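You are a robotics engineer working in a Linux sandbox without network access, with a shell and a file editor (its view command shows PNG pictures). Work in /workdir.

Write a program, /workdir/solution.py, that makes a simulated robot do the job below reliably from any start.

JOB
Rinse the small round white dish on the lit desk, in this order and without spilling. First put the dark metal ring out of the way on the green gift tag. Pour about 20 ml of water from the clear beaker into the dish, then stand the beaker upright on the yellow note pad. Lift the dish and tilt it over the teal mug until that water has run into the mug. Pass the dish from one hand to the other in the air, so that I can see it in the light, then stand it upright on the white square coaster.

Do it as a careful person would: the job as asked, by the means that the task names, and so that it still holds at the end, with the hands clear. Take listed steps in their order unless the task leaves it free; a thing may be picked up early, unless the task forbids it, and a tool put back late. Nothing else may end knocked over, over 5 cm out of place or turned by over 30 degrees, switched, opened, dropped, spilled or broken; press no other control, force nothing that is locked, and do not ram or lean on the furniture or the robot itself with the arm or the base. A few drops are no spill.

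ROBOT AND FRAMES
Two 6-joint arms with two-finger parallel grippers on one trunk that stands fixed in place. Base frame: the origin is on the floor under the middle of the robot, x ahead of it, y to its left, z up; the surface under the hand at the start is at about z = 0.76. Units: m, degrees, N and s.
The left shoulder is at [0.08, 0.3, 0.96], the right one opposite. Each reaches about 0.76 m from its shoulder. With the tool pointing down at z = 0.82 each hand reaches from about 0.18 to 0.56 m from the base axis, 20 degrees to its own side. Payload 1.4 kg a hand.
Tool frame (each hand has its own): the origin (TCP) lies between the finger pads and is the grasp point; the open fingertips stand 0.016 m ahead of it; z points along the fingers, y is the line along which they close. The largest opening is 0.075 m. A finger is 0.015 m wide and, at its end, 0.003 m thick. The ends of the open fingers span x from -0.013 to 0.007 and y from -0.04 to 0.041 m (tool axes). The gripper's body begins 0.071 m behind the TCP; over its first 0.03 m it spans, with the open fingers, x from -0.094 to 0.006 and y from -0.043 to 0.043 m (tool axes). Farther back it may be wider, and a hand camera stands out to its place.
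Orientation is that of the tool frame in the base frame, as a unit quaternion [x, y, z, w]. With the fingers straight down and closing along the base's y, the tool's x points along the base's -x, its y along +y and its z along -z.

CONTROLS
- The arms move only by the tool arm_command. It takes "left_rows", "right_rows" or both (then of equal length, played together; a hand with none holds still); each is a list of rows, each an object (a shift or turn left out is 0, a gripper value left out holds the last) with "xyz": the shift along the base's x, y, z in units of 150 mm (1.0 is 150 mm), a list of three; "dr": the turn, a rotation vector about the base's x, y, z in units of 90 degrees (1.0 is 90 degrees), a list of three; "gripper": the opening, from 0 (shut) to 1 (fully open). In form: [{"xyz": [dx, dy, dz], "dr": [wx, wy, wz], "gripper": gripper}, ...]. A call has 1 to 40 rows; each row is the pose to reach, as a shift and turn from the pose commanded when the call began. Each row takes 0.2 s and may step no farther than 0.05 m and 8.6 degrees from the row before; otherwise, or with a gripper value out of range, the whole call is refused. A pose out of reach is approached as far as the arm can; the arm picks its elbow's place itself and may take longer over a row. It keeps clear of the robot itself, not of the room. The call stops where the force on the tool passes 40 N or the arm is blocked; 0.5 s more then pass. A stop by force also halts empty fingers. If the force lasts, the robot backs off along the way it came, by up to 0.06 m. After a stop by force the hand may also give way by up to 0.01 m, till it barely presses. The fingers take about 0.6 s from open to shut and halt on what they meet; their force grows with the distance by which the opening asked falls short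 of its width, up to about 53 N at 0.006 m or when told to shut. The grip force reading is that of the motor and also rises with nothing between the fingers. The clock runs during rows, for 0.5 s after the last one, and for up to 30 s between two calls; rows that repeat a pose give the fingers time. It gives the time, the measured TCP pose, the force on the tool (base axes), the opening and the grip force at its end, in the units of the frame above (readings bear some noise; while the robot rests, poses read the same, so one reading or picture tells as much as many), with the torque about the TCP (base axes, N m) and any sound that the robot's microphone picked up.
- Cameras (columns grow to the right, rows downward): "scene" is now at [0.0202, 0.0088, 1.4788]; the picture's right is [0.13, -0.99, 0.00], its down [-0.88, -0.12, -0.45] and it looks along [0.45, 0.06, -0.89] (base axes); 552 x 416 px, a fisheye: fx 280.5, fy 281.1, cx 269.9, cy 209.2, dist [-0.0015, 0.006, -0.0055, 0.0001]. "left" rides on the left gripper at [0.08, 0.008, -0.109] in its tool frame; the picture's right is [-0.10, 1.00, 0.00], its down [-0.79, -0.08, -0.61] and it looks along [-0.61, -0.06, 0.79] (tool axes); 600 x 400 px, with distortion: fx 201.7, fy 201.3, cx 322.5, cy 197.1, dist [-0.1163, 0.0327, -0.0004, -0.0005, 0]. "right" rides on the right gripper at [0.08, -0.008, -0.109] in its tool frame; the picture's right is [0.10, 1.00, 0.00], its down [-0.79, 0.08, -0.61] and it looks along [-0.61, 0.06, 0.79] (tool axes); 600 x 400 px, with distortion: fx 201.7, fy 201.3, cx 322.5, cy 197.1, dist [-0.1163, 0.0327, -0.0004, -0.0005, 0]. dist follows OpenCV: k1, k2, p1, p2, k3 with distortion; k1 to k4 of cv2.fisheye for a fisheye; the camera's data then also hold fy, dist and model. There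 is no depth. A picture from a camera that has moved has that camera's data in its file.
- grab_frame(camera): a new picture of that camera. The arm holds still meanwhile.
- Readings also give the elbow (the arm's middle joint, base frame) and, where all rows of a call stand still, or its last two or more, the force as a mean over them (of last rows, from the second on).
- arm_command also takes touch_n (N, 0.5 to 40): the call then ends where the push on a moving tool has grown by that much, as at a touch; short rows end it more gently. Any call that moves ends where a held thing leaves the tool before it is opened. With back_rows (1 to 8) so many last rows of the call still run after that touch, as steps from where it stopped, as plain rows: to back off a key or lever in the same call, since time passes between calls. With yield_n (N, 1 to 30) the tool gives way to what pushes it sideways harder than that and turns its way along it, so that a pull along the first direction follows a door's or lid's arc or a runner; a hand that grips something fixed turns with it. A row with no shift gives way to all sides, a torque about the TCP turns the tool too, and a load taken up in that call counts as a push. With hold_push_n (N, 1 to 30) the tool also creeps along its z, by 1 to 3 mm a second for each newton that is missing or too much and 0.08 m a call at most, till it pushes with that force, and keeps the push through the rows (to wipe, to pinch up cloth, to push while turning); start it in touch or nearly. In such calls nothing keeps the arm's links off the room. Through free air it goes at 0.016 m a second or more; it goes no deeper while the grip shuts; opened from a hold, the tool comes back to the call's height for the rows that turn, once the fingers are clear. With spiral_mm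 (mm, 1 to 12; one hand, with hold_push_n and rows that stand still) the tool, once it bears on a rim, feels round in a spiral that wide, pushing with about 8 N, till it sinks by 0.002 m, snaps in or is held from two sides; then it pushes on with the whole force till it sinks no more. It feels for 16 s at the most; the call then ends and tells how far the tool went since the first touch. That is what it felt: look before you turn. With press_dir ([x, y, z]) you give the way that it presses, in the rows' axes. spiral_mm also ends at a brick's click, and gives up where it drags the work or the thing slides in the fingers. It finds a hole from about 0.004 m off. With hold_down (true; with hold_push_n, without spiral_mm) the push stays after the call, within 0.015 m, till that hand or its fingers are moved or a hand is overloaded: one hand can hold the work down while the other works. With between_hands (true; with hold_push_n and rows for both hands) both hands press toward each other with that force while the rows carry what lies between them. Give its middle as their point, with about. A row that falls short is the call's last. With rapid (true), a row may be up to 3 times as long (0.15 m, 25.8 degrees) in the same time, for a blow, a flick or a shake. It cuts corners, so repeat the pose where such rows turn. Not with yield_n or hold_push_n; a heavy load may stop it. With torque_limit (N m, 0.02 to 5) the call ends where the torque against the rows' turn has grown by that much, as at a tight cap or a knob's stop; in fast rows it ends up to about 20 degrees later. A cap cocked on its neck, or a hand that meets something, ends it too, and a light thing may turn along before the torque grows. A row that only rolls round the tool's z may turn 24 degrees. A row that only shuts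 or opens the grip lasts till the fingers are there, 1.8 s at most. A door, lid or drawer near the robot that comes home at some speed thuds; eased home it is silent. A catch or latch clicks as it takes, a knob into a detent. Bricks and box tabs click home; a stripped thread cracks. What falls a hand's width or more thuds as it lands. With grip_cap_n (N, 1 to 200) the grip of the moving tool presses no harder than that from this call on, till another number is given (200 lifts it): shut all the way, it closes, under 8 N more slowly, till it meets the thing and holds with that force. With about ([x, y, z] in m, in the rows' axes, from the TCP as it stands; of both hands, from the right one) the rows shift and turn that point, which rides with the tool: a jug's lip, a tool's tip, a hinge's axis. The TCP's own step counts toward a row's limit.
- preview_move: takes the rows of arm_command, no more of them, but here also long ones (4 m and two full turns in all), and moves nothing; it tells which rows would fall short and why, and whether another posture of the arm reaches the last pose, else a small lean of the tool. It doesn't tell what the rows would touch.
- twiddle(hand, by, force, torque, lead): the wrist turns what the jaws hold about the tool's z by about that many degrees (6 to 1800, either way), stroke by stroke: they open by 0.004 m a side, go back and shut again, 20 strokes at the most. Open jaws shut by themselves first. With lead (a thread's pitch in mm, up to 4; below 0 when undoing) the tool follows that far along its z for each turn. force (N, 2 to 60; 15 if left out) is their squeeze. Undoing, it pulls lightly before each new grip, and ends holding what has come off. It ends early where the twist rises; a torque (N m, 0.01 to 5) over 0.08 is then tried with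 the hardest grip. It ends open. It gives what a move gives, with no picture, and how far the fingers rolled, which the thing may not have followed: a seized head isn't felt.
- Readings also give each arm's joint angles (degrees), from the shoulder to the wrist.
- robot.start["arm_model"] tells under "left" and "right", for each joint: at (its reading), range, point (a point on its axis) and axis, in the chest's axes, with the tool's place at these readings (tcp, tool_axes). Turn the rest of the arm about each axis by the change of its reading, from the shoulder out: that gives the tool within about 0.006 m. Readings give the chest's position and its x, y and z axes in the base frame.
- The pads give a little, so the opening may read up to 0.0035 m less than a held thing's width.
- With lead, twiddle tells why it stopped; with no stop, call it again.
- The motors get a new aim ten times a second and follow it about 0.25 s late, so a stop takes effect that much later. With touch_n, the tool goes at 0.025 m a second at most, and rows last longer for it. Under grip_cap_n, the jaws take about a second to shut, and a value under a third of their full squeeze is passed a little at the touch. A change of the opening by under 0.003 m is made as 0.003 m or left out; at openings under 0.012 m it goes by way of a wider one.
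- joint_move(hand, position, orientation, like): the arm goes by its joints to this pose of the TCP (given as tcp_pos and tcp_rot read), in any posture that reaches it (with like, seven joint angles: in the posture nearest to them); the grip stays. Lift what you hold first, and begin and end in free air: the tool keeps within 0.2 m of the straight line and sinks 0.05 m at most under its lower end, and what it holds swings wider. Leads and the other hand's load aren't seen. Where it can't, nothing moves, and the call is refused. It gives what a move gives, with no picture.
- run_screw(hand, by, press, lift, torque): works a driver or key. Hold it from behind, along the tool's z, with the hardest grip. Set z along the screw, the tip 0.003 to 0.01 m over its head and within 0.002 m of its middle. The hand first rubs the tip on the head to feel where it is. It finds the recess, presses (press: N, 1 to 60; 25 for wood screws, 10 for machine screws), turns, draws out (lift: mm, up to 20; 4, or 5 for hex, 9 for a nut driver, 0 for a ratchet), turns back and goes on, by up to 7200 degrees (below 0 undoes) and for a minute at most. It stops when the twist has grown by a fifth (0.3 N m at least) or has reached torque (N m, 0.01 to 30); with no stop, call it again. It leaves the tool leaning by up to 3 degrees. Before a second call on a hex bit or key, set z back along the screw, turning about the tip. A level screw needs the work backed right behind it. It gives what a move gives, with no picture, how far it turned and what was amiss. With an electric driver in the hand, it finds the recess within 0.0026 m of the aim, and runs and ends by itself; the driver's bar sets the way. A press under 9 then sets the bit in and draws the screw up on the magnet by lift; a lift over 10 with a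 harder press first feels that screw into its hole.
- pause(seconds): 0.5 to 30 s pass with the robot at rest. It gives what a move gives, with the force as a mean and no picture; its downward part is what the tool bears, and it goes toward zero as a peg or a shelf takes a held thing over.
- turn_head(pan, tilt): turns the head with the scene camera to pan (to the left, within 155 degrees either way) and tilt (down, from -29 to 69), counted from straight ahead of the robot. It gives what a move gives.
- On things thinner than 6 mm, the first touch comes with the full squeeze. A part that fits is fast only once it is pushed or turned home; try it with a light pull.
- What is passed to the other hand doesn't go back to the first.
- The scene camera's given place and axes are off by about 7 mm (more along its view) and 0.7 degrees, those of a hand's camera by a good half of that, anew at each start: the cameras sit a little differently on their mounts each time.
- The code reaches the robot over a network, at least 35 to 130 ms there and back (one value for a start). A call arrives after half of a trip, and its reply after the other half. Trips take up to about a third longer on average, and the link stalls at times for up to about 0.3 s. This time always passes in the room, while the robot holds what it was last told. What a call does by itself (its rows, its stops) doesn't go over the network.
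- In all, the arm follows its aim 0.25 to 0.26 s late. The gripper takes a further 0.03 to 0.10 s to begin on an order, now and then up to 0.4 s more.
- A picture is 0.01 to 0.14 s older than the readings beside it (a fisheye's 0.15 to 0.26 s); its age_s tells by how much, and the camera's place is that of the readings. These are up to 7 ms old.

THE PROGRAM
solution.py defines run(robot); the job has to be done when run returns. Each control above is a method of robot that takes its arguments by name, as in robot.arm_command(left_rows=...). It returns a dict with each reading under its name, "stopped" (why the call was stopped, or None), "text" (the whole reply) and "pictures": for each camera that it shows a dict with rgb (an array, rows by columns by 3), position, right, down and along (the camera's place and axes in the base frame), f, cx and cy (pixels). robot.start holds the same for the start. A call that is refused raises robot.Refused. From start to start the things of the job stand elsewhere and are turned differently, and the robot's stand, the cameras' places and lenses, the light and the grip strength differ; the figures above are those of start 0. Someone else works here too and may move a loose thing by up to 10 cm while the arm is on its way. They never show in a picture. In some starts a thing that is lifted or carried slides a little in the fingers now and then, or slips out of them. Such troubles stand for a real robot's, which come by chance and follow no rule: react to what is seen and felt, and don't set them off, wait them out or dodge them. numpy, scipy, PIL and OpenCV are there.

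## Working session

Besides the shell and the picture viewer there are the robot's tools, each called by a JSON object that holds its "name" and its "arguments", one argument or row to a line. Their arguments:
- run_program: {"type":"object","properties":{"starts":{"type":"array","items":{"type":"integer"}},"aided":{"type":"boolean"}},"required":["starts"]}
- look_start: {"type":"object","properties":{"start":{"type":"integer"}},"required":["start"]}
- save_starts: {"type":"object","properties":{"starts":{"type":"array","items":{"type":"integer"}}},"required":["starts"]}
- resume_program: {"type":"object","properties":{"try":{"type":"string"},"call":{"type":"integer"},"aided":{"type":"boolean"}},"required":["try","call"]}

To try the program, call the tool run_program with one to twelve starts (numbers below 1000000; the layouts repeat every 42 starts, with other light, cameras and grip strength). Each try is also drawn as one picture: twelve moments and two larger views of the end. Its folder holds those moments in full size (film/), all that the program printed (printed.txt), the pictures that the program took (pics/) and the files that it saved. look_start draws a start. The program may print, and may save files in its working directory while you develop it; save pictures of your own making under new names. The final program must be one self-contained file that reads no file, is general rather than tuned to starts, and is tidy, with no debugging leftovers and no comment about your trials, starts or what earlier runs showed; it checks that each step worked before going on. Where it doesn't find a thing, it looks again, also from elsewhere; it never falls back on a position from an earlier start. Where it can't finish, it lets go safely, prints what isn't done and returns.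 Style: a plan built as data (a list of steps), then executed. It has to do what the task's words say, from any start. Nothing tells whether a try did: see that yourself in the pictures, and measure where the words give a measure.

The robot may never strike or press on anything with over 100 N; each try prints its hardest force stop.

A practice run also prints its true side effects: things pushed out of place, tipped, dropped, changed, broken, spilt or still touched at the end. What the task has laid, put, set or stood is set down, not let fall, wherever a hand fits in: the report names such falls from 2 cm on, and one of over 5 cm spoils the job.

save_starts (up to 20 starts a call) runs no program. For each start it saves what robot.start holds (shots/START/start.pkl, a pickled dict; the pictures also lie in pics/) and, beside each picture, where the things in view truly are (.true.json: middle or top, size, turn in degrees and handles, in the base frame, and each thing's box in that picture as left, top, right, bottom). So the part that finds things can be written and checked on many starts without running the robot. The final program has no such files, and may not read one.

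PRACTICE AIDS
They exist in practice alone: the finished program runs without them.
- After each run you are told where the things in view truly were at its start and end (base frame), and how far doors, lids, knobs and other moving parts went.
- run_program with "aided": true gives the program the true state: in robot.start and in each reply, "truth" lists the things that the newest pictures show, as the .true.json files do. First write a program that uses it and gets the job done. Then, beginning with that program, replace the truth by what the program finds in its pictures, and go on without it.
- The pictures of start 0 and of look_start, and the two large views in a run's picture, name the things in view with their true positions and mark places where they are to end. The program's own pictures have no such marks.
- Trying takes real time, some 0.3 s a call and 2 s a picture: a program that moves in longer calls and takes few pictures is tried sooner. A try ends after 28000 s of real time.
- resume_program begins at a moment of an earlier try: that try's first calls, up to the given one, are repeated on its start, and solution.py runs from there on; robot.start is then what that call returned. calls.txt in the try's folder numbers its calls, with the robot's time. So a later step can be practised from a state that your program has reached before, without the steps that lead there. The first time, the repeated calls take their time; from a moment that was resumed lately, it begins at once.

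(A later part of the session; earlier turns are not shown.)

{"name": "run_program", "arguments": {
  "starts": [30,31,32,33,34,35]
}}

```text
start 30: the program ran to its end; ended at 256 s after 133 calls; force stops 0; side effects: none; picture: runs/047_start30/film.png
truly, at the start (base frame, m): napkin ring middle [0.47, -0.02, 0.773], turned -90.0 degrees; gift tag middle [0.678, 0.065, 0.761], turned 66.0 degrees; water beaker middle [0.463, 0.088, 0.815], turned 106.0 degrees; pin dish middle [0.47, -0.02, 0.773], turned -90.0 degrees; note pad middle [0.565, 0.115, 0.766], turned -90.0 degrees; mug middle [0.457, -0.19, 0.807], turned 55.0 degrees; blank coaster middle [0.728, -0.096, 0.762], turned -69.0 degrees; copy paper stack middle [0.587, 0.31, 0.776], turned -90.0 degrees; bookplate middle [0.55, -0.45, 0.761], turned -94.0 degrees; desk light switch middle [0.638, -0.208, 0.866], slid to 0.012 (shut 0.0, open 0.012); printer test page button middle [0.68, 0.415, 0.912], slid to -0.0 (shut 0.0, open 0.002); printer power button middle [0.68, 0.445, 0.912], slid to -0.0 (shut 0.0, open 0.002); stapler head middle [0.518, -0.59, 0.808], turned to -0.0 degrees (shut 0.0, open 12.0); desk top drawer middle [0.597, 0.173, 0.663], slid to 0.0 (shut 0.0, open 0.368); stapler middle [0.52, -0.59, 0.78], turned -90.0 degrees; folded glasses middle [0.48, 0.61, 0.781], turned -140.0 degrees
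truly, at the end (base frame, m): napkin ring middle [0.679, 0.057, 0.77], turned -107.0 degrees; gift tag middle [0.678, 0.065, 0.761], turned 66.0 degrees; water beaker middle [0.568, 0.114, 0.827], turned 128.0 degrees; pin dish middle [0.731, -0.096, 0.777], turned 123.0 degrees; note pad middle [0.565, 0.115, 0.766], turned -90.0 degrees; mug middle [0.457, -0.19, 0.807], turned 55.0 degrees; blank coaster middle [0.728, -0.096, 0.762], turned -69.0 degrees; bookplate middle [0.55, -0.45, 0.761], turned -94.0 degrees; stapler head middle [0.518, -0.59, 0.808], turned to -0.0 degrees (shut 0.0, open 12.0); copy paper stack middle [0.587, 0.31, 0.776], turned -90.0 degrees; stapler middle [0.52, -0.59, 0.78], turned -90.0 degrees; printer test page button middle [0.68, 0.415, 0.912], slid to -0.0 (shut 0.0, open 0.002); desk light switch middle [0.638, -0.208, 0.866], slid to 0.012 (shut 0.0, open 0.012); printer power button middle [0.68, 0.445, 0.912], slid to -0.0 (shut 0.0, open 0.002); hole punch lever middle [0.537, -0.72, 0.883], turned to -0.0 degrees (shut 0.0, open 32.0)
truly, parts that move: desk light switch slides from 0 (shut) to 12 (open) mm: 12 at the start, 12 to 12 on the way, 12 at the end; printer test page button slides from 0 (shut) to 2 (open) mm: -0 at the start, -0 to -0 on the way, -0 at the end; printer power button slides from 0 (shut) to 2 (open) mm: -0 at the start, -0 to -0 on the way, -0 at the end; stapler head turns from 0 (shut) to 12 (open) degrees: -0 at the start, -0 to -0 on the way, -0 at the end; desk top drawer slides from 0 (shut) to 368 (open) mm: 0 at the start, 0 to 0 on the way, 0 at the end; computer power button slides from 0 (shut) to 2 (open) mm: -0 at the start, -0 to -0 on the way, -0 at the end; hole punch lever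 turns from 0 (shut) to 32 (open) degrees: -0 at the start, -0 to -0 on the way, -0 at the end; desk middle drawer slides from 0 (shut) to 368 (open) mm: 0 at the start, 0 to 0 on the way, 0 at the end
The job is done.

start 31: the program ran to its end; ended at 233 s after 132 calls; force stops 0; side effects: none; picture: runs/047_start31/film.png
truly, at the start (base frame, m): napkin ring middle [0.42, 0.03, 0.773], turned -90.0 degrees; gift tag middle [0.618, 0.118, 0.761], turned 26.0 degrees; water beaker middle [0.42, 0.17, 0.815], turned -90.0 degrees; pin dish middle [0.42, 0.03, 0.773], turned -90.0 degrees; note pad middle [0.515, 0.165, 0.766], turned -90.0 degrees; mug middle [0.44, -0.134, 0.807], turned -165.0 degrees; blank coaster middle [0.61, -0.019, 0.762], turned 54.0 degrees; copy paper stack middle [0.537, 0.36, 0.776], turned -90.0 degrees; bookplate middle [0.5, -0.4, 0.761], turned -94.0 degrees; desk light switch middle [0.588, -0.158, 0.866], slid to 0.012 (shut 0.0, open 0.012); stapler head middle [0.468, -0.54, 0.808], turned to -0.0 degrees (shut 0.0, open 12.0); stapler middle [0.47, -0.54, 0.78], turned -90.0 degrees; desk top drawer middle [0.547, 0.223, 0.663], slid to 0.0 (shut 0.0, open 0.368); printer test page button middle [0.63, 0.465, 0.912], slid to -0.0 (shut 0.0, open 0.002); printer power button middle [0.63, 0.495, 0.912], slid to -0.0 (shut 0.0, open 0.002); printer middle [0.611, 0.36, 0.834], turned -90.0 degrees
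truly, at the end (base frame, m): napkin ring middle [0.622, 0.119, 0.77], turned -46.0 degrees; gift tag middle [0.618, 0.118, 0.761], turned 26.0 degrees; water beaker middle [0.517, 0.166, 0.827], turned -56.0 degrees; pin dish middle [0.607, -0.021, 0.777], turned 158.0 degrees; note pad middle [0.515, 0.165, 0.766], turned -90.0 degrees; mug middle [0.44, -0.134, 0.807], turned -165.0 degrees; blank coaster middle [0.609, -0.02, 0.762], turned 54.0 degrees; stapler head middle [0.468, -0.54, 0.808], turned to -0.0 degrees (shut 0.0, open 12.0); bookplate middle [0.5, -0.4, 0.761], turned -94.0 degrees; copy paper stack middle [0.537, 0.36, 0.776], turned -90.0 degrees; stapler middle [0.47, -0.54, 0.78], turned -90.0 degrees; printer test page button middle [0.63, 0.465, 0.912], slid to -0.0 (shut 0.0, open 0.002); printer power button middle [0.63, 0.495, 0.912], slid to -0.0 (shut 0.0, open 0.002); hole punch lever middle [0.487, -0.67, 0.883], turned to -0.0 degrees (shut 0.0, open 32.0); desk light switch middle [0.588, -0.158, 0.866], slid to 0.012 (shut 0.0, open 0.012); hole punch ram middle [0.51, -0.67, 0.797], slid to -0.0 (shut 0.0, open 0.016)
truly, parts that move: desk light switch slides from 0 (shut) to 12 (open) mm: 12 at the start, 12 to 12 on the way, 12 at the end; stapler head turns from 0 (shut) to 12 (open) degrees: -0 at the start, -0 to -0 on the way, -0 at the end; desk top drawer slides from 0 (shut) to 368 (open) mm: 0 at the start, 0 to 0 on the way, 0 at the end; printer test page button slides from 0 (shut) to 2 (open) mm: -0 at the start, -0 to -0 on the way, -0 at the end; printer power button slides from 0 (shut) to 2 (open) mm: -0 at the start, -0 to -0 on the way, -0 at the end; hole punch ram slides from 0 (shut) to 16 (open) mm: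 -0 at the start, -0 to -0 on the way, -0 at the end; desk middle drawer slides from 0 (shut) to 368 (open) mm: 0 at the start, 0 to 0 on the way, 0 at the end; hole punch lever turns from 0 (shut) to 32 (open) degrees: -0 at the start, -0 to -0 on the way, -0 at the end
The job is done.

start 32: the program ran to its end; ended at 240 s after 131 calls; force stops 0; side effects: none; picture: runs/047_start32/film.png
truly, at the start (base frame, m): napkin ring middle [0.47, -0.07, 0.773], turned -90.0 degrees; gift tag middle [0.685, 0.006, 0.761], turned 54.0 degrees; water beaker middle [0.461, 0.025, 0.815], turned -1.0 degrees; pin dish middle [0.47, -0.07, 0.773], turned -90.0 degrees; note pad middle [0.565, 0.065, 0.766], turned -90.0 degrees; mug middle [0.522, -0.206, 0.807], turned 6.0 degrees; blank coaster middle [0.678, -0.1, 0.762], turned 95.0 degrees; copy paper stack middle [0.587, 0.26, 0.776], turned -90.0 degrees; desk light switch middle [0.638, -0.258, 0.866], slid to 0.012 (shut 0.0, open 0.012); bookplate middle [0.55, -0.5, 0.761], turned -94.0 degrees; printer test page button middle [0.68, 0.365, 0.912], slid to -0.0 (shut 0.0, open 0.002); folded glasses middle [0.48, 0.56, 0.781], turned -140.0 degrees; computer power button middle [0.538, 0.6, 0.874], slid to -0.0 (shut 0.0, open 0.002); desk top drawer middle [0.597, 0.123, 0.663], slid to 0.0 (shut 0.0, open 0.368); printer middle [0.661, 0.26, 0.834], turned -90.0 degrees; stapler head middle [0.518, -0.64, 0.808], turned to -0.0 degrees (shut 0.0, open 12.0)
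truly, at the end (base frame, m): napkin ring middle [0.676, 0.006, 0.77], turned -109.0 degrees; gift tag middle [0.685, 0.006, 0.761], turned 54.0 degrees; water beaker middle [0.568, 0.063, 0.827], turned 21.0 degrees; pin dish middle [0.676, -0.1, 0.777], turned -173.0 degrees; note pad middle [0.565, 0.065, 0.766], turned -90.0 degrees; mug middle [0.522, -0.206, 0.807], turned 6.0 degrees; blank coaster middle [0.678, -0.1, 0.762], turned 95.0 degrees; bookplate middle [0.55, -0.5, 0.761], turned -94.0 degrees; copy paper stack middle [0.587, 0.26, 0.776], turned -90.0 degrees; desk light switch middle [0.638, -0.258, 0.866], slid to 0.012 (shut 0.0, open 0.012); stapler head middle [0.518, -0.64, 0.808], turned to -0.0 degrees (shut 0.0, open 12.0); printer test page button middle [0.68, 0.365, 0.912], slid to -0.0 (shut 0.0, open 0.002); printer power button middle [0.68, 0.395, 0.912], slid to -0.0 (shut 0.0, open 0.002); stapler middle [0.52, -0.64, 0.78], turned -90.0 degrees
truly, parts that move: desk light switch slides from 0 (shut) to 12 (open) mm: 12 at the start, 12 to 12 on the way, 12 at the end; printer test page button slides from 0 (shut) to 2 (open) mm: -0 at the start, -0 to -0 on the way, -0 at the end; computer power button slides from 0 (shut) to 2 (open) mm: -0 at the start, -0 to -0 on the way, -0 at the end; desk top drawer slides from 0 (shut) to 368 (open) mm: 0 at the start, 0 to 0 on the way, 0 at the end; stapler head turns from 0 (shut) to 12 (open) degrees: -0 at the start, -0 to -0 on the way, -0 at the end; desk middle drawer slides from 0 (shut) to 368 (open) mm: 0 at the start, 0 to 0 on the way, 0 at the end; printer toner lid turns from 0 (shut) to 80 (open) degrees: -0 at the start, -0 to -0 on the way, -0 at the end; printer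 power button slides from 0 (shut) to 2 (open) mm: -0 at the start, -0 to -0 on the way, -0 at the end
The job is done.

start 33: the program ran to its end; ended at 89 s after 45 calls; force stops 0; side effects: none; picture: runs/047_start33/film.png
truly, at the start (base frame, m): napkin ring middle [0.47, -0.02, 0.773], turned -90.0 degrees; gift tag middle [0.702, 0.04, 0.761], turned 46.0 degrees; water beaker middle [0.473, 0.089, 0.815], turned 101.0 degrees; pin dish middle [0.47, -0.02, 0.773], turned -90.0 degrees; note pad middle [0.565, 0.115, 0.766], turned -90.0 degrees; mug middle [0.429, -0.142, 0.807], turned -86.0 degrees; blank coaster middle [0.649, -0.14, 0.762], turned 175.0 degrees; copy paper stack middle [0.587, 0.31, 0.776], turned -90.0 degrees; bookplate middle [0.55, -0.45, 0.761], turned -94.0 degrees; desk light switch middle [0.638, -0.208, 0.866], slid to 0.012 (shut 0.0, open 0.012); printer power button middle [0.68, 0.445, 0.912], slid to -0.0 (shut 0.0, open 0.002); stapler head middle [0.518, -0.59, 0.808], turned to -0.0 degrees (shut 0.0, open 12.0); desk top drawer middle [0.597, 0.173, 0.663], slid to 0.0 (shut 0.0, open 0.368); stapler middle [0.52, -0.59, 0.78], turned -90.0 degrees; folded glasses middle [0.48, 0.61, 0.781], turned -140.0 degrees; printer middle [0.661, 0.31, 0.834], turned -90.0 degrees
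truly, at the end (base frame, m): napkin ring middle [0.693, 0.05, 0.77], turned -71.0 degrees; gift tag middle [0.703, 0.04, 0.761], turned 46.0 degrees; water beaker middle [0.473, 0.089, 0.815], turned 101.0 degrees; pin dish middle [0.47, -0.02, 0.773], turned -91.0 degrees; note pad middle [0.565, 0.115, 0.766], turned -90.0 degrees; mug middle [0.429, -0.142, 0.807], turned -86.0 degrees; blank coaster middle [0.649, -0.14, 0.762], turned 175.0 degrees; desk top drawer middle [0.597, 0.173, 0.663], slid to 0.0 (shut 0.0, open 0.368); printer middle [0.661, 0.31, 0.834], turned -90.0 degrees; copy paper stack middle [0.587, 0.31, 0.776], turned -90.0 degrees; printer toner lid middle [0.808, 0.31, 0.914], turned to -0.0 degrees (shut 0.0, open 80.0); bookplate middle [0.55, -0.45, 0.761], turned -94.0 degrees; holiday letter middle [0.915, 0.215, 1.037], its own corners [[0.916, 0.32, 0.902], [0.916, 0.11, 0.902], [0.918, 0.11, 1.172], [0.918, 0.32, 1.172]], 11% lying open; stapler head middle [0.518, -0.59, 0.808], turned to -0.0 degrees (shut 0.0, open 12.0); printer test page button middle [0.68, 0.415, 0.912], slid to -0.0 (shut 0.0, open 0.002); stapler middle [0.52, -0.59, 0.78], turned -90.0 degrees
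truly, parts that move: desk light switch slides from 0 (shut) to 12 (open) mm: 12 at the start, 12 to 12 on the way, 12 at the end; printer power button slides from 0 (shut) to 2 (open) mm: -0 at the start, -0 to -0 on the way, -0 at the end; stapler head turns from 0 (shut) to 12 (open) degrees: -0 at the start, -0 to -0 on the way, -0 at the end; desk top drawer slides from 0 (shut) to 368 (open) mm: 0 at the start, 0 to 0 on the way, 0 at the end; computer power button slides from 0 (shut) to 2 (open) mm: -0 at the start, -0 to -0 on the way, -0 at the end; hole punch lever turns from 0 (shut) to 32 (open) degrees: -0 at the start, -0 to -0 on the way, -0 at the end; desk middle drawer slides from 0 (shut) to 368 (open) mm: 0 at the start, 0 to 0 on the way, 0 at the end; printer test page button slides from 0 (shut) to 2 (open) mm: -0 at the start, -0 to -0 on the way, -0 at the end
Setback in 'put the ring on the gift tag': the left hand has no free way.
Setback in 'put the ring on the gift tag': the left hand has no free way.
Setback in 'put the ring on the gift tag': the left hand has no free way.
Setback in 'put the ring on the gift tag': the left hand has no free way.
Setback in 'put the ring on the gift tag': the left hand has no free way.
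Setback in 'put the ring on the gift tag': the left hand has no free way.
Setback in 'put the ring on the gift tag': the left hand has no free way.
Setback in 'let go safely': the left hand has no free way.
Setback in 'let go safely': the left hand has no free way.
Setback in 'let go safely': the left hand has no free way.
Setback in 'let go safely': the left hand has no free way.
Setback in 'let go safely': the left hand has no free way.
Setback in 'let go safely': the left hand has no free way.
Setback in 'let go safely': the left hand has no free way.
Not done: put the ring on the gift tag; pour 20 ml into the dish; stand the beaker on the note pad; empty the dish into the mug; pass the dish to the other hand; stand the dish on the coaster; check that everything stands in its place.

start 34: the program ran to its end; ended at 258 s after 137 calls; force stops 0; side effects: none; picture: runs/047_start34/film.png
truly, at the start (base frame, m): napkin ring middle [0.47, -0.07, 0.773], turned -90.0 degrees; gift tag middle [0.679, -0.009, 0.761], turned 48.0 degrees; water beaker middle [0.47, 0.07, 0.815], turned -90.0 degrees; pin dish middle [0.47, -0.07, 0.773], turned -90.0 degrees; note pad middle [0.565, 0.065, 0.766], turned -90.0 degrees; mug middle [0.53, -0.21, 0.807], turned 159.0 degrees; blank coaster middle [0.693, -0.136, 0.762], turned 46.0 degrees; copy paper stack middle [0.587, 0.26, 0.776], turned -90.0 degrees; desk light switch middle [0.638, -0.258, 0.866], slid to 0.012 (shut 0.0, open 0.012); bookplate middle [0.55, -0.5, 0.761], turned -94.0 degrees; folded glasses middle [0.48, 0.56, 0.781], turned -140.0 degrees; computer power button middle [0.538, 0.6, 0.874], slid to -0.0 (shut 0.0, open 0.002); desk top drawer middle [0.597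, 0.123, 0.663], slid to 0.0 (shut 0.0, open 0.368); printer middle [0.661, 0.26, 0.834], turned -90.0 degrees; stapler head middle [0.518, -0.64, 0.808], turned to -0.0 degrees (shut 0.0, open 12.0); stapler middle [0.52, -0.64, 0.78], turned -90.0 degrees
truly, at the end (base frame, m): napkin ring middle [0.677, -0.014, 0.77], turned -88.0 degrees; gift tag middle [0.679, -0.009, 0.761], turned 48.0 degrees; water beaker middle [0.565, 0.064, 0.827], turned -82.0 degrees; pin dish middle [0.69, -0.136, 0.777], turned -177.0 degrees; note pad middle [0.565, 0.065, 0.766], turned -90.0 degrees; mug middle [0.53, -0.21, 0.807], turned 159.0 degrees; blank coaster middle [0.693, -0.136, 0.762], turned 46.0 degrees; bookplate middle [0.55, -0.5, 0.761], turned -94.0 degrees; copy paper stack middle [0.587, 0.26, 0.776], turned -90.0 degrees; stapler head middle [0.518, -0.64, 0.808], turned to -0.0 degrees (shut 0.0, open 12.0); printer test page button middle [0.68, 0.365, 0.912], slid to -0.0 (shut 0.0, open 0.002); printer power button middle [0.68, 0.395, 0.912], slid to -0.0 (shut 0.0, open 0.002); stapler middle [0.52, -0.64, 0.78], turned -90.0 degrees
truly, parts that move: desk light switch slides from 0 (shut) to 12 (open) mm: 12 at the start, 12 to 12 on the way, 12 at the end; computer power button slides from 0 (shut) to 2 (open) mm: -0 at the start, -0 to -0 on the way, -0 at the end; desk top drawer slides from 0 (shut) to 368 (open) mm: 0 at the start, 0 to 0 on the way, 0 at the end; stapler head turns from 0 (shut) to 12 (open) degrees: -0 at the start, -0 to -0 on the way, -0 at the end; desk middle drawer slides from 0 (shut) to 368 (open) mm: 0 at the start, 0 to 0 on the way, 0 at the end; printer toner lid turns from 0 (shut) to 80 (open) degrees: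 -0 at the start, -0 to -0 on the way, -0 at the end; printer test page button slides from 0 (shut) to 2 (open) mm: -0 at the start, -0 to -0 on the way, -0 at the end; printer power button slides from 0 (shut) to 2 (open) mm: -0 at the start, -0 to -0 on the way, -0 at the end
The job is done.

start 35: the program ran to its end; ended at 255 s after 142 calls; force stops 0; side effects: none; picture: runs/047_start35/film.png
truly, at the start (base frame, m): napkin ring middle [0.52, -0.02, 0.773], turned -90.0 degrees; gift tag middle [0.64, 0.035, 0.761], turned -90.0 degrees; water beaker middle [0.518, 0.093, 0.815], turned 179.0 degrees; pin dish middle [0.52, -0.02, 0.773], turned -90.0 degrees; note pad middle [0.615, 0.115, 0.766], turned -90.0 degrees; mug middle [0.521, -0.15, 0.807], turned 24.0 degrees; blank coaster middle [0.683, -0.061, 0.762], turned 83.0 degrees; copy paper stack middle [0.637, 0.31, 0.776], turned -90.0 degrees; desk light switch middle [0.688, -0.208, 0.866], slid to 0.012 (shut 0.0, open 0.012); stapler head middle [0.568, -0.59, 0.808], turned to -0.0 degrees (shut 0.0, open 12.0); folded glasses middle [0.53, 0.61, 0.781], turned -140.0 degrees; desk top drawer middle [0.647, 0.173, 0.663], slid to 0.0 (shut 0.0, open 0.368); stapler middle [0.57, -0.59, 0.78], turned -90.0 degrees; printer power button middle [0.73, 0.445, 0.912], slid to -0.0 (shut 0.0, open 0.002); computer power button middle [0.588, 0.65, 0.874], slid to -0.0 (shut 0.0, open 0.002); printer middle [0.711, 0.31, 0.834], turned -90.0 degrees
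truly, at the end (base frame, m): napkin ring middle [0.646, 0.033, 0.77], turned -129.0 degrees; gift tag middle [0.64, 0.035, 0.761], turned -90.0 degrees; water beaker middle [0.617, 0.115, 0.827], turned -161.0 degrees; pin dish middle [0.68, -0.063, 0.777], turned -174.0 degrees; note pad middle [0.615, 0.115, 0.766], turned -90.0 degrees; mug middle [0.521, -0.15, 0.807], turned 24.0 degrees; blank coaster middle [0.683, -0.061, 0.762], turned 83.0 degrees; bookplate middle [0.6, -0.45, 0.761], turned -94.0 degrees; stapler head middle [0.568, -0.59, 0.808], turned to -0.0 degrees (shut 0.0, open 12.0); copy paper stack middle [0.637, 0.31, 0.776], turned -90.0 degrees; stapler middle [0.57, -0.59, 0.78], turned -90.0 degrees; desk light switch middle [0.688, -0.208, 0.866], slid to 0.012 (shut 0.0, open 0.012); printer test page button middle [0.73, 0.415, 0.912], slid to -0.0 (shut 0.0, open 0.002)
truly, parts that move: desk light switch slides from 0 (shut) to 12 (open) mm: 12 at the start, 12 to 12 on the way, 12 at the end; stapler head turns from 0 (shut) to 12 (open) degrees: -0 at the start, -0 to -0 on the way, -0 at the end; desk top drawer slides from 0 (shut) to 368 (open) mm: 0 at the start, 0 to 0 on the way, 0 at the end; printer power button slides from 0 (shut) to 2 (open) mm: -0 at the start, -0 to -0 on the way, -0 at the end; computer power button slides from 0 (shut) to 2 (open) mm: -0 at the start, -0 to -0 on the way, -0 at the end; desk middle drawer slides from 0 (shut) to 368 (open) mm: 0 at the start, 0 to 0 on the way, 0 at the end; printer test page button slides from 0 (shut) to 2 (open) mm: -0 at the start, -0 to -0 on the way, -0 at the end; printer toner lid turns from 0 (shut) to 80 (open) degrees: -0 at the start, -0 to -0 on the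 way, -0 at the end
The job is done.
```

View /workdir/runs/047_start33/film.png

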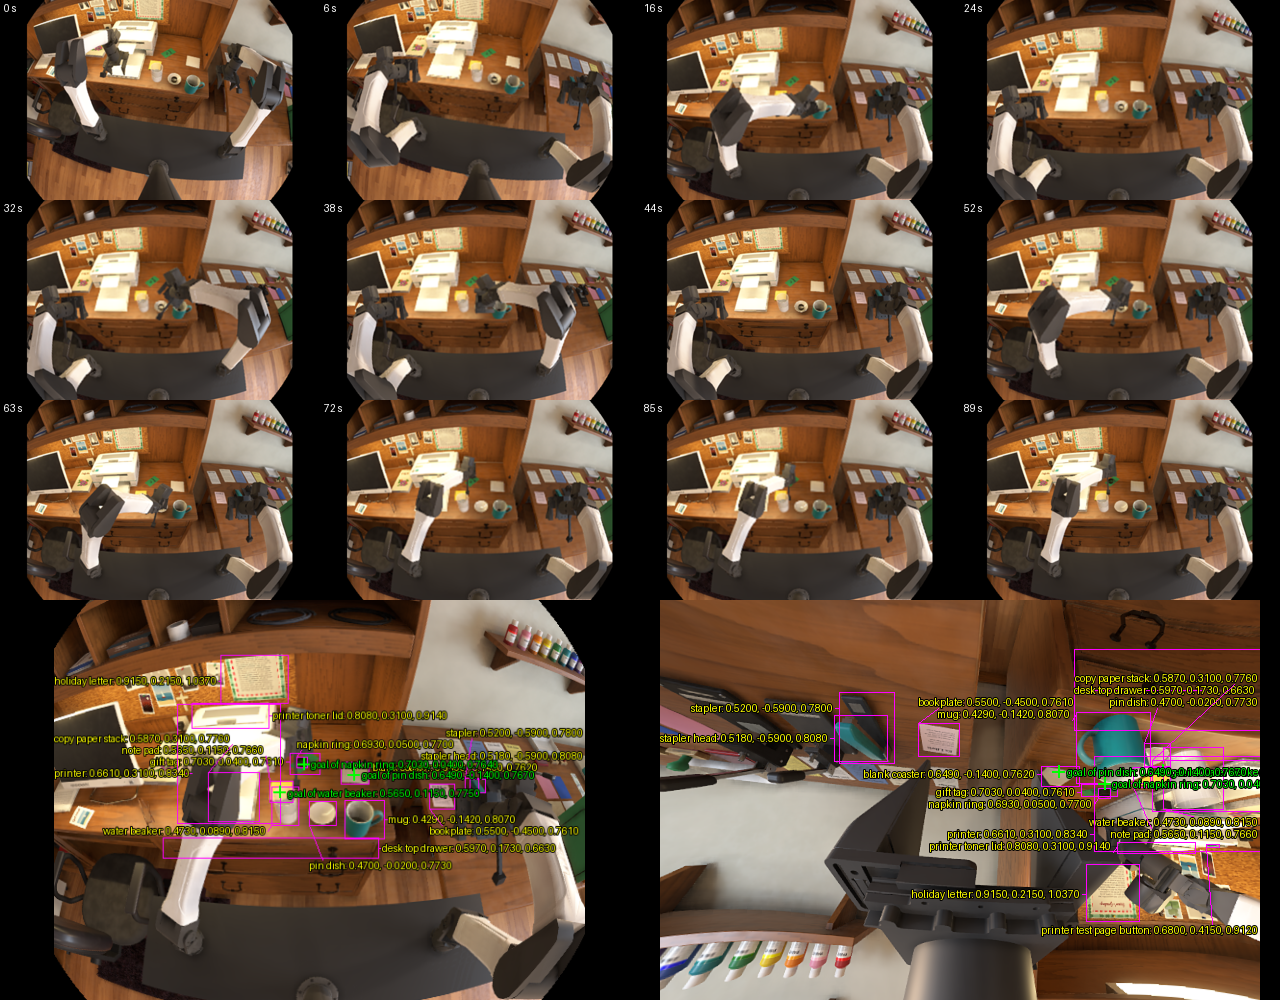

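```bash
cd /workdir && cat runs/047_start33/calls.txt | cut -c1-260 | tail -25; ls runs/047_start33 runs/047_start33/pics | head -80; cat src/p4*.py
```

```text
21 42.6 s grab_frame
22 43.7 s grab_frame
23 52.1 s arm_command
24 52.2 s grab_frame
25 54.6 s arm_command
26 54.8 s grab_frame
27 56.5 s arm_command
28 58.7 s arm_command
29 60.1 s arm_command
30 62.7 s arm_command
31 62.8 s grab_frame
32 63.0 s grab_frame
33 72.4 s arm_command
34 74.0 s pause
35 74.1 s grab_frame
36 77.0 s arm_command
37 77.1 s grab_frame
38 79.5 s arm_command
39 79.6 s grab_frame
40 81.5 s arm_command
41 83.3 s arm_command
42 85.0 s arm_command
43 86.2 s arm_command
44 88.5 s arm_command
45 88.6 s grab_frame
runs/047_start33:
calls.txt
film
film.png
pics
printed.txt
solution.py

runs/047_start33/pics:
000_left.json
000_left.png
000_right.json
000_right.png
000_scene.json
000_scene.png
006_scene.json
006_scene.png
008_left.json
008_left.png
011_left.json
011_left.png
013_left.json
013_left.png
016_scene.json
016_scene.png
018_right.json
018_right.png
021_right.json
021_right.png
024_right.json
024_right.png
026_scene.json
026_scene.png
027_scene.json
027_scene.png
030_left.json
030_left.png
032_left.json
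032_left.png
038_left.json
038_left.png
039_scene.json
039_scene.png
043_left.json
043_left.png
045_left.json
045_left.png
048_left.json
048_left.png
055_left.json
055_left.png


# ----------------------------------------------------------------------------
# The arms and what they must keep clear of
# ----------------------------------------------------------------------------

UPPER_ARM, FOREARM, WRIST_LINK, FOREARM_BEND, STRETCHED = 0.264, 0.2522, 0.074, 13.76, 0.512
WRIST_IN_TOOL = vec(-0.044, 0, -0.1663)
JOINT_LOW = vec(-80, -60, 30, -88, 2, -118)  # with a straighter elbow, friction reads as a force that stops the arm
JOINT_HIGH = vec(100, 118, 175, 88, 178, 118)

TRUNK = (vec(-0.15, -0.43, 0.6), vec(0.168, 0.43, 0.895))
FURNITURE = {  # boxes, from the front right corner of the desk
    "desk": ((-0.008, 0.0, 0.0), (0.55, 1.7, DESK_Z)),
    "knobs": ((-0.04, 0.0, 0.0), (0.0, 1.7, 0.70)),
    "side wall": ((0.195, 0.003, DESK_Z), (0.55, 0.035, 1.3)),
    "switch": ((0.225, 0.03, 0.85), (0.26, 0.05, 0.885)),
    "back wall": ((0.51, -1.0, 0.0), (0.7, 1.7, 2.0)),
    "hutch": ((0.195, 0.0, 1.22), (0.55, 1.7, 2.0)),
    "printer": ((0.255, 0.392, DESK_Z), (0.49, 0.725, 0.912)),
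    "tray": ((0.047, 0.445, DESK_Z), (0.26, 0.678, 0.787)),
    "sheet": ((0.16, 0.49, 0.8), (0.26, 0.625, 0.87)),
    "screen": ((0.1, 0.85, DESK_Z), (0.55, 1.7, 1.21)),
    "side table": ((-0.3, -1.2, 0.0), (0.55, -0.1, 0.765)),
    "office things": ((0.0, -1.2, DESK_Z), (0.55, -0.28, 0.86)),
    "files": ((-0.3, -1.2, DESK_Z), (0.55, -0.55, 1.05)),
}


def shoulder(hand):
    return vec(0.06, 0.3 * MIRROR[hand], 0.96)


def arm_frames(hand, q):
    """Tool poses, and points and axes of the six joints, for rows of joint angles."""
    q, side = np.atleast_2d(q), -MIRROR[hand]
    yaw = about(UP, side * q[:, 0])

    def pitched(angle):
        return yaw @ about(EY, angle)

    link = pitched(q[:, 1] + q[:, 2] + q[:, 3])
    R = link @ about(EX, side * (q[:, 4] - 90)) @ about(UP, side * q[:, 5])
    upper = shoulder(hand) + 0.02 * yaw[:, :, 0]
    elbow = upper + UPPER_ARM * pitched(q[:, 1])[:, :, 2]
    lower = elbow + FOREARM * pitched(q[:, 1] + q[:, 2] - FOREARM_BEND)[:, :, 2]
    wrist = lower + WRIST_LINK * link[:, :, 2]
    points = np.stack([upper - 0.02 * yaw[:, :, 0], upper, elbow, lower, wrist, wrist], 1)
    axes = np.stack([side * yaw[:, :, 2]] + [yaw[:, :, 1]] * 3 + [side * link[:, :, 0], side * R[:, :, 2]], 1)
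    return pose(wrist - R @ WRIST_IN_TOOL, R), points, axes


def joints_for(hand, poses):
    """Joint angles for tool poses, and the degrees or mm left to the nearest limit (below 0: out of reach)."""
    poses, side = np.asarray(poses).reshape(-1, 4, 4), -MIRROR[hand]
    R = poses[:, :3, :3]
    wrist = poses[:, :3, 3] + R @ WRIST_IN_TOOL - shoulder(hand)
    yaw = np.degrees(np.arctan2(wrist[:, 1], wrist[:, 0]))
    M = about(UP, -yaw) @ R
    swing = -np.degrees(np.arcsin(np.clip(M[:, 1, 2], -1, 1)))
    pitch = np.arctan2(M[:, 0, 2], M[:, 2, 2]) % (2 * np.pi)
    roll = np.degrees(np.arctan2(M[:, 1, 0], M[:, 1, 1]))
    out = np.hypot(wrist[:, 0], wrist[:, 1]) - 0.02 - WRIST_LINK * np.sin(pitch)
    high = wrist[:, 2] - WRIST_LINK * np.cos(pitch)
    cosine = (out ** 2 + high ** 2 - UPPER_ARM ** 2 - FOREARM ** 2) / (2 * UPPER_ARM * FOREARM)
    bend = np.arccos(np.clip(cosine, *np.cos(np.radians(vec(JOINT_HIGH[2] - 1, JOINT_LOW[2] + 1) - FOREARM_BEND))))
    lift = np.degrees(np.arctan2(out, high) - np.arctan2(FOREARM * np.sin(bend), UPPER_ARM + FOREARM * np.cos(bend)))
    elbow = np.degrees(bend) + FOREARM_BEND
    q = np.c_[side * yaw, lift, elbow, np.degrees(pitch) - lift - elbow, 90 + side * swing, side * roll]
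    slack = np.minimum(q - JOINT_LOW, JOINT_HIGH - q).min(1)
    return q, np.minimum(slack, 1000 * (STRETCHED - np.hypot(out, high)))


def hand_balls(hand, gap):
    """Balls (x, y, z, radius; tool axes) that fill the hand. The fingers' come first."""
    finger = [(0.001, 0.002, 0.012, 0.005), (-0.009, 0.002, 0.011, 0.005), (0.0, 0.004, -0.008, 0.006),
              (-0.024, 0.004, -0.007, 0.006), (-0.004, 0.009, -0.033, 0.011), (-0.024, 0.009, -0.033, 0.011),
              (-0.044, 0.008, -0.033, 0.009), (-0.008, 0.014, -0.056, 0.015), (-0.04, 0.014, -0.056, 0.015),
              (-0.072, 0.012, -0.056, 0.013)]
    balls = [(x, side * (gap / 2 + y), z, r) for x, y, z, r in finger for side in (1, -1)]
    balls += [(x, y, -0.086, 0.018) for x in (-0.01, -0.044, -0.078) for y in (-0.031, 0, 0.031)]
    balls += [(-0.044, 0, -0.115, 0.035), (-0.044, 0, -0.145, 0.035)]
    balls += [(x, 0, -0.133, 0.013) for x in (0.005, 0.035, 0.06)] + [(0.087, 0.008 * MIRROR[hand], -0.118, 0.021)]
    return np.array(balls)


FINGER_BALLS, TIP_BALLS = 20, 8


def load_balls(name, in_tool):
    foot, top, height = ROUND[name]
    rings = [circle(foot + (top - foot) * s - 0.002, 0.002 + s * (height - 0.004), FULL_TURN[::4])
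             for s in np.linspace(0, 1, 2 + int(height / 0.035))]
    points = carry(in_tool, np.vstack(rings))
    return np.c_[points, np.full(len(points), 0.003)]


def arm_balls(hand, q, in_tool):
    """Middles (rows, balls, 3) and radii of the balls that fill an arm, starting with `in_tool`."""
    T, points, axes = arm_frames(hand, q)
    upper, elbow, lower, wrist = (points[:, i] for i in (1, 2, 3, 4))
    knee = elbow + 0.06 * unit(np.cross(lower - elbow, axes[:, 2])) + 0.06 * (lower - elbow)
    links = [(wrist + MIRROR[hand] * out * axes[:, 4], 0.039) for out in (0, 0.04, 0.072)] + [(lower, 0.045), (elbow, 0.055)]
    links += [(knee + (lower - knee) * s, 0.042) for s in (0, 0.2, 0.4, 0.6, 0.8)]
    links += [(upper + (elbow - upper) * s, 0.042) for s in (0.5, 0.75)]
    middles = np.einsum("kij,nj->kni", T[:, :3, :3], in_tool[:, :3]) + T[:, None, :3, 3]
    return (np.concatenate([middles, np.stack([m for m, _ in links], 1)], 1),
            np.r_[in_tool[:, 3], [r for _, r in links]])


def box_distance(points, low, high):
    beyond = np.maximum(low - points, points - high)
    return np.linalg.norm(np.maximum(beyond, 0), axis=-1) + np.minimum(beyond.max(-1), 0)


def can_distance(points, foot, radius, height):
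    local = points - foot
    beyond = np.stack([np.hypot(local[..., 0], local[..., 1]) - radius, np.abs(local[..., 2] - height / 2) - height / 2], -1)
    return np.linalg.norm(np.maximum(beyond, 0), axis=-1) + np.minimum(beyond.max(-1), 0)


class Room:
    """Where the furniture and the things stand, and where each arm is."""

    def __init__(self):
        self.corner = None
        self.things = {}
        self.handle = None
        self.arms = {}
        self.whim = np.zeros(12)  # shifts the liking for poses, so that a new attempt goes another way
        self.leeway = 0.0  # how much closer to the mug, and farther out on a support, a late attempt may go

    def place(self, name):
        return self.things[name][:3, 3].copy()

    def stands_on(self, name, support):
        if name not in self.things or support not in self.things:
            return False
        off_middle = carry(inverse(self.things[support]), self.place(name))[:2]
        return bool((np.abs(off_middle) < spare_room(name, support) + 0.009 + self.leeway).all())

    def ring_in_dish(self):
        return np.linalg.norm((self.place("dish") - self.place("ring"))[:2]) < 0.02

    def supposing(self, **changes):
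        """A copy without the arms and with some things elsewhere (None: lifted off the desk)."""
        other = copy.copy(self)
        other.arms = {}
        other.things = {name: T for name, T in {**self.things, **changes}.items() if T is not None}
        return other

    def clearance(self, hand, q, gap, load=None, target=(), low=False, partner=False):
        """Least distance from the arm and its load to anything else, for rows of joint angles.

        Fingers and load may touch the `target` things; with `low`, fingertips and load may come
        near the desk top; with `partner`, near the other hand.
        """
        balls = hand_balls(hand, gap)
        index = np.arange(len(balls))
        working, lowest = index < FINGER_BALLS, index < TIP_BALLS
        if load is not None:
            carried = load_balls(*load)
            balls = np.vstack([balls, carried])
            working, lowest = (np.r_[flags, np.ones(len(carried), bool)] for flags in (working, lowest))
        middles, radii = arm_balls(hand, q, balls)
        working, lowest = (np.r_[flags, np.zeros(len(radii) - len(flags), bool)] for flags in (working, lowest))
        distance = box_distance(middles, *TRUNK)
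        of_hand = slice(len(balls))
        distance[:, of_hand] = np.minimum(distance[:, of_hand], can_distance(middles[:, of_hand], shoulder(hand) - 0.11 * UP, 0.06, 0.15))
        for name, (near, far) in FURNITURE.items():
            d = box_distance(middles, self.corner + near, self.corner + far)
            distance = np.minimum(distance, d + (lowest * 0.03 if low and name == "desk" else 0))
        for name, T in self.things.items():
            if name in ROUND:
                d = can_distance(middles, T[:3, 3], *ROUND[name][1:])
            elif name == "pad":
                d = box_distance(carry(inverse(T), middles), flat_corners(name)[2] * vec(1, 1, 0), flat_corners(name)[0])
            else:
                continue
            if name == "mug":
                d = np.minimum(d, self.handle_distance(middles)) + self.leeway
            distance = np.minimum(distance, np.where(working & (name in target), 1.0, d))
        for other, (other_middles, other_radii) in self.arms.items():
            if other != hand:
                squares = (middles ** 2).sum(-1)[..., None] + (other_middles ** 2).sum(-1) - 2 * middles @ other_middles.T
                d = (np.sqrt(np.maximum(squares, 0)) - other_radii).min(-1)
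                distance = np.minimum(distance, d + (0.005 if partner else -0.01))
        return (distance - radii).min(1)

    def handle_distance(self, points):
        foot = self.place("mug") + 0.02 * UP
        if self.handle is None:
            return can_distance(points, foot, 0.078, 0.068)
        return np.minimum(*[can_distance(points, foot + r * heading_vec(self.handle), 0.014, 0.068) for r in (0.048, 0.066)])


def leg_poses(hand, A, B, level):
    """Poses from A to B: on a straight line if `level`, else as the joints turn evenly."""
    shift, rotation = difference(A, B)
    if level:
        n = int(max(np.linalg.norm(shift) / 0.012, np.linalg.norm(rotation) / 4)) + 1
        shares = np.arange(1, n + 1) / n
        return pose(A[:3, 3] + np.outer(shares, shift), about(rotation, shares) @ A[:3, :3])
    qa, qb = joints_for(hand, [A, B])[0]
    n = int(max(np.linalg.norm(shift) / 0.012, np.abs(qb - qa).max() / 3)) + 1
    return arm_frames(hand, qa + np.outer(np.arange(1, n + 1) / n, qb - qa))[0]


def find_path(room, hand, start, goal, gap, load=None, level=False, wanted=0.03, **near):
    """The best of several ways from start to goal, or None where each of them runs into something."""
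    rng = np.random.default_rng(0)
    at_ends = room.clearance(hand, joints_for(hand, [start, goal])[0], gap, load, **near)

    def judged(stops):
        stops = [start] + stops + [goal]
        if len(stops) > 2 and joints_for(hand, stops[1:-1])[1].min() < 3:
            return None
        path = np.concatenate([leg_poses(hand, a, b, level) for a, b in zip(stops, stops[1:])])
        q, slack = joints_for(hand, path)
        if slack.min() < min(0.0, joints_for(hand, [start, goal])[1].min()) - 1 or np.abs(np.diff(q, axis=0)).max(initial=0) > 25:
            return None
        steps = np.linalg.norm(np.diff(np.vstack([start[None, :3, 3], path[:, :3, 3]]), axis=0), axis=1)
        gone = np.cumsum(steps)
        needed = np.minimum(wanted, np.minimum(at_ends[0] + 0.25 * gone, at_ends[1] + 0.25 * (gone[-1] - gone)))
        free = room.clearance(hand, q, gap, load, **near)
        lack = max((needed - free).max() - 0.002, 0)
        return 40 * lack + gone[-1] + 0.002 * len(path), lack, path, free.min()

    def drawn_in(T, back, rise):
        inward = unit((shoulder(hand) - T[:3, 3]) * vec(1, 1, 0))
        return shifted(T, back * inward + rise * UP)

    ways = [[]]
    for back, rise in itertools.product((0.0, 0.05, 0.11), (0.04, 0.08, 0.13)):
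        a, b = drawn_in(start, back, rise), drawn_in(goal, back, rise)
        ways += [[a], [b], [a, b], [drawn_in(between(start, goal, 0.5), back, rise)]]
    best = judged([])
    for _ in range(5):
        if best is not None and best[1] == 0:
            break
        found = [f for f in map(judged, ways) if f is not None] + ([best] if best else [])
        best = min(found, key=lambda f: f[0], default=None)
        ways = [[shifted(drawn_in(T, rng.uniform(0, 0.2), rng.uniform(0, 0.2)), rng.normal(0, 0.03, 3))
                 for T in ([start, goal] if i % 3 else [start, between(start, goal, 0.5), goal])] for i in range(40)]
    return best[2] if best is not None and best[3] > min(at_ends.min(), 0) - 0.003 else None
```

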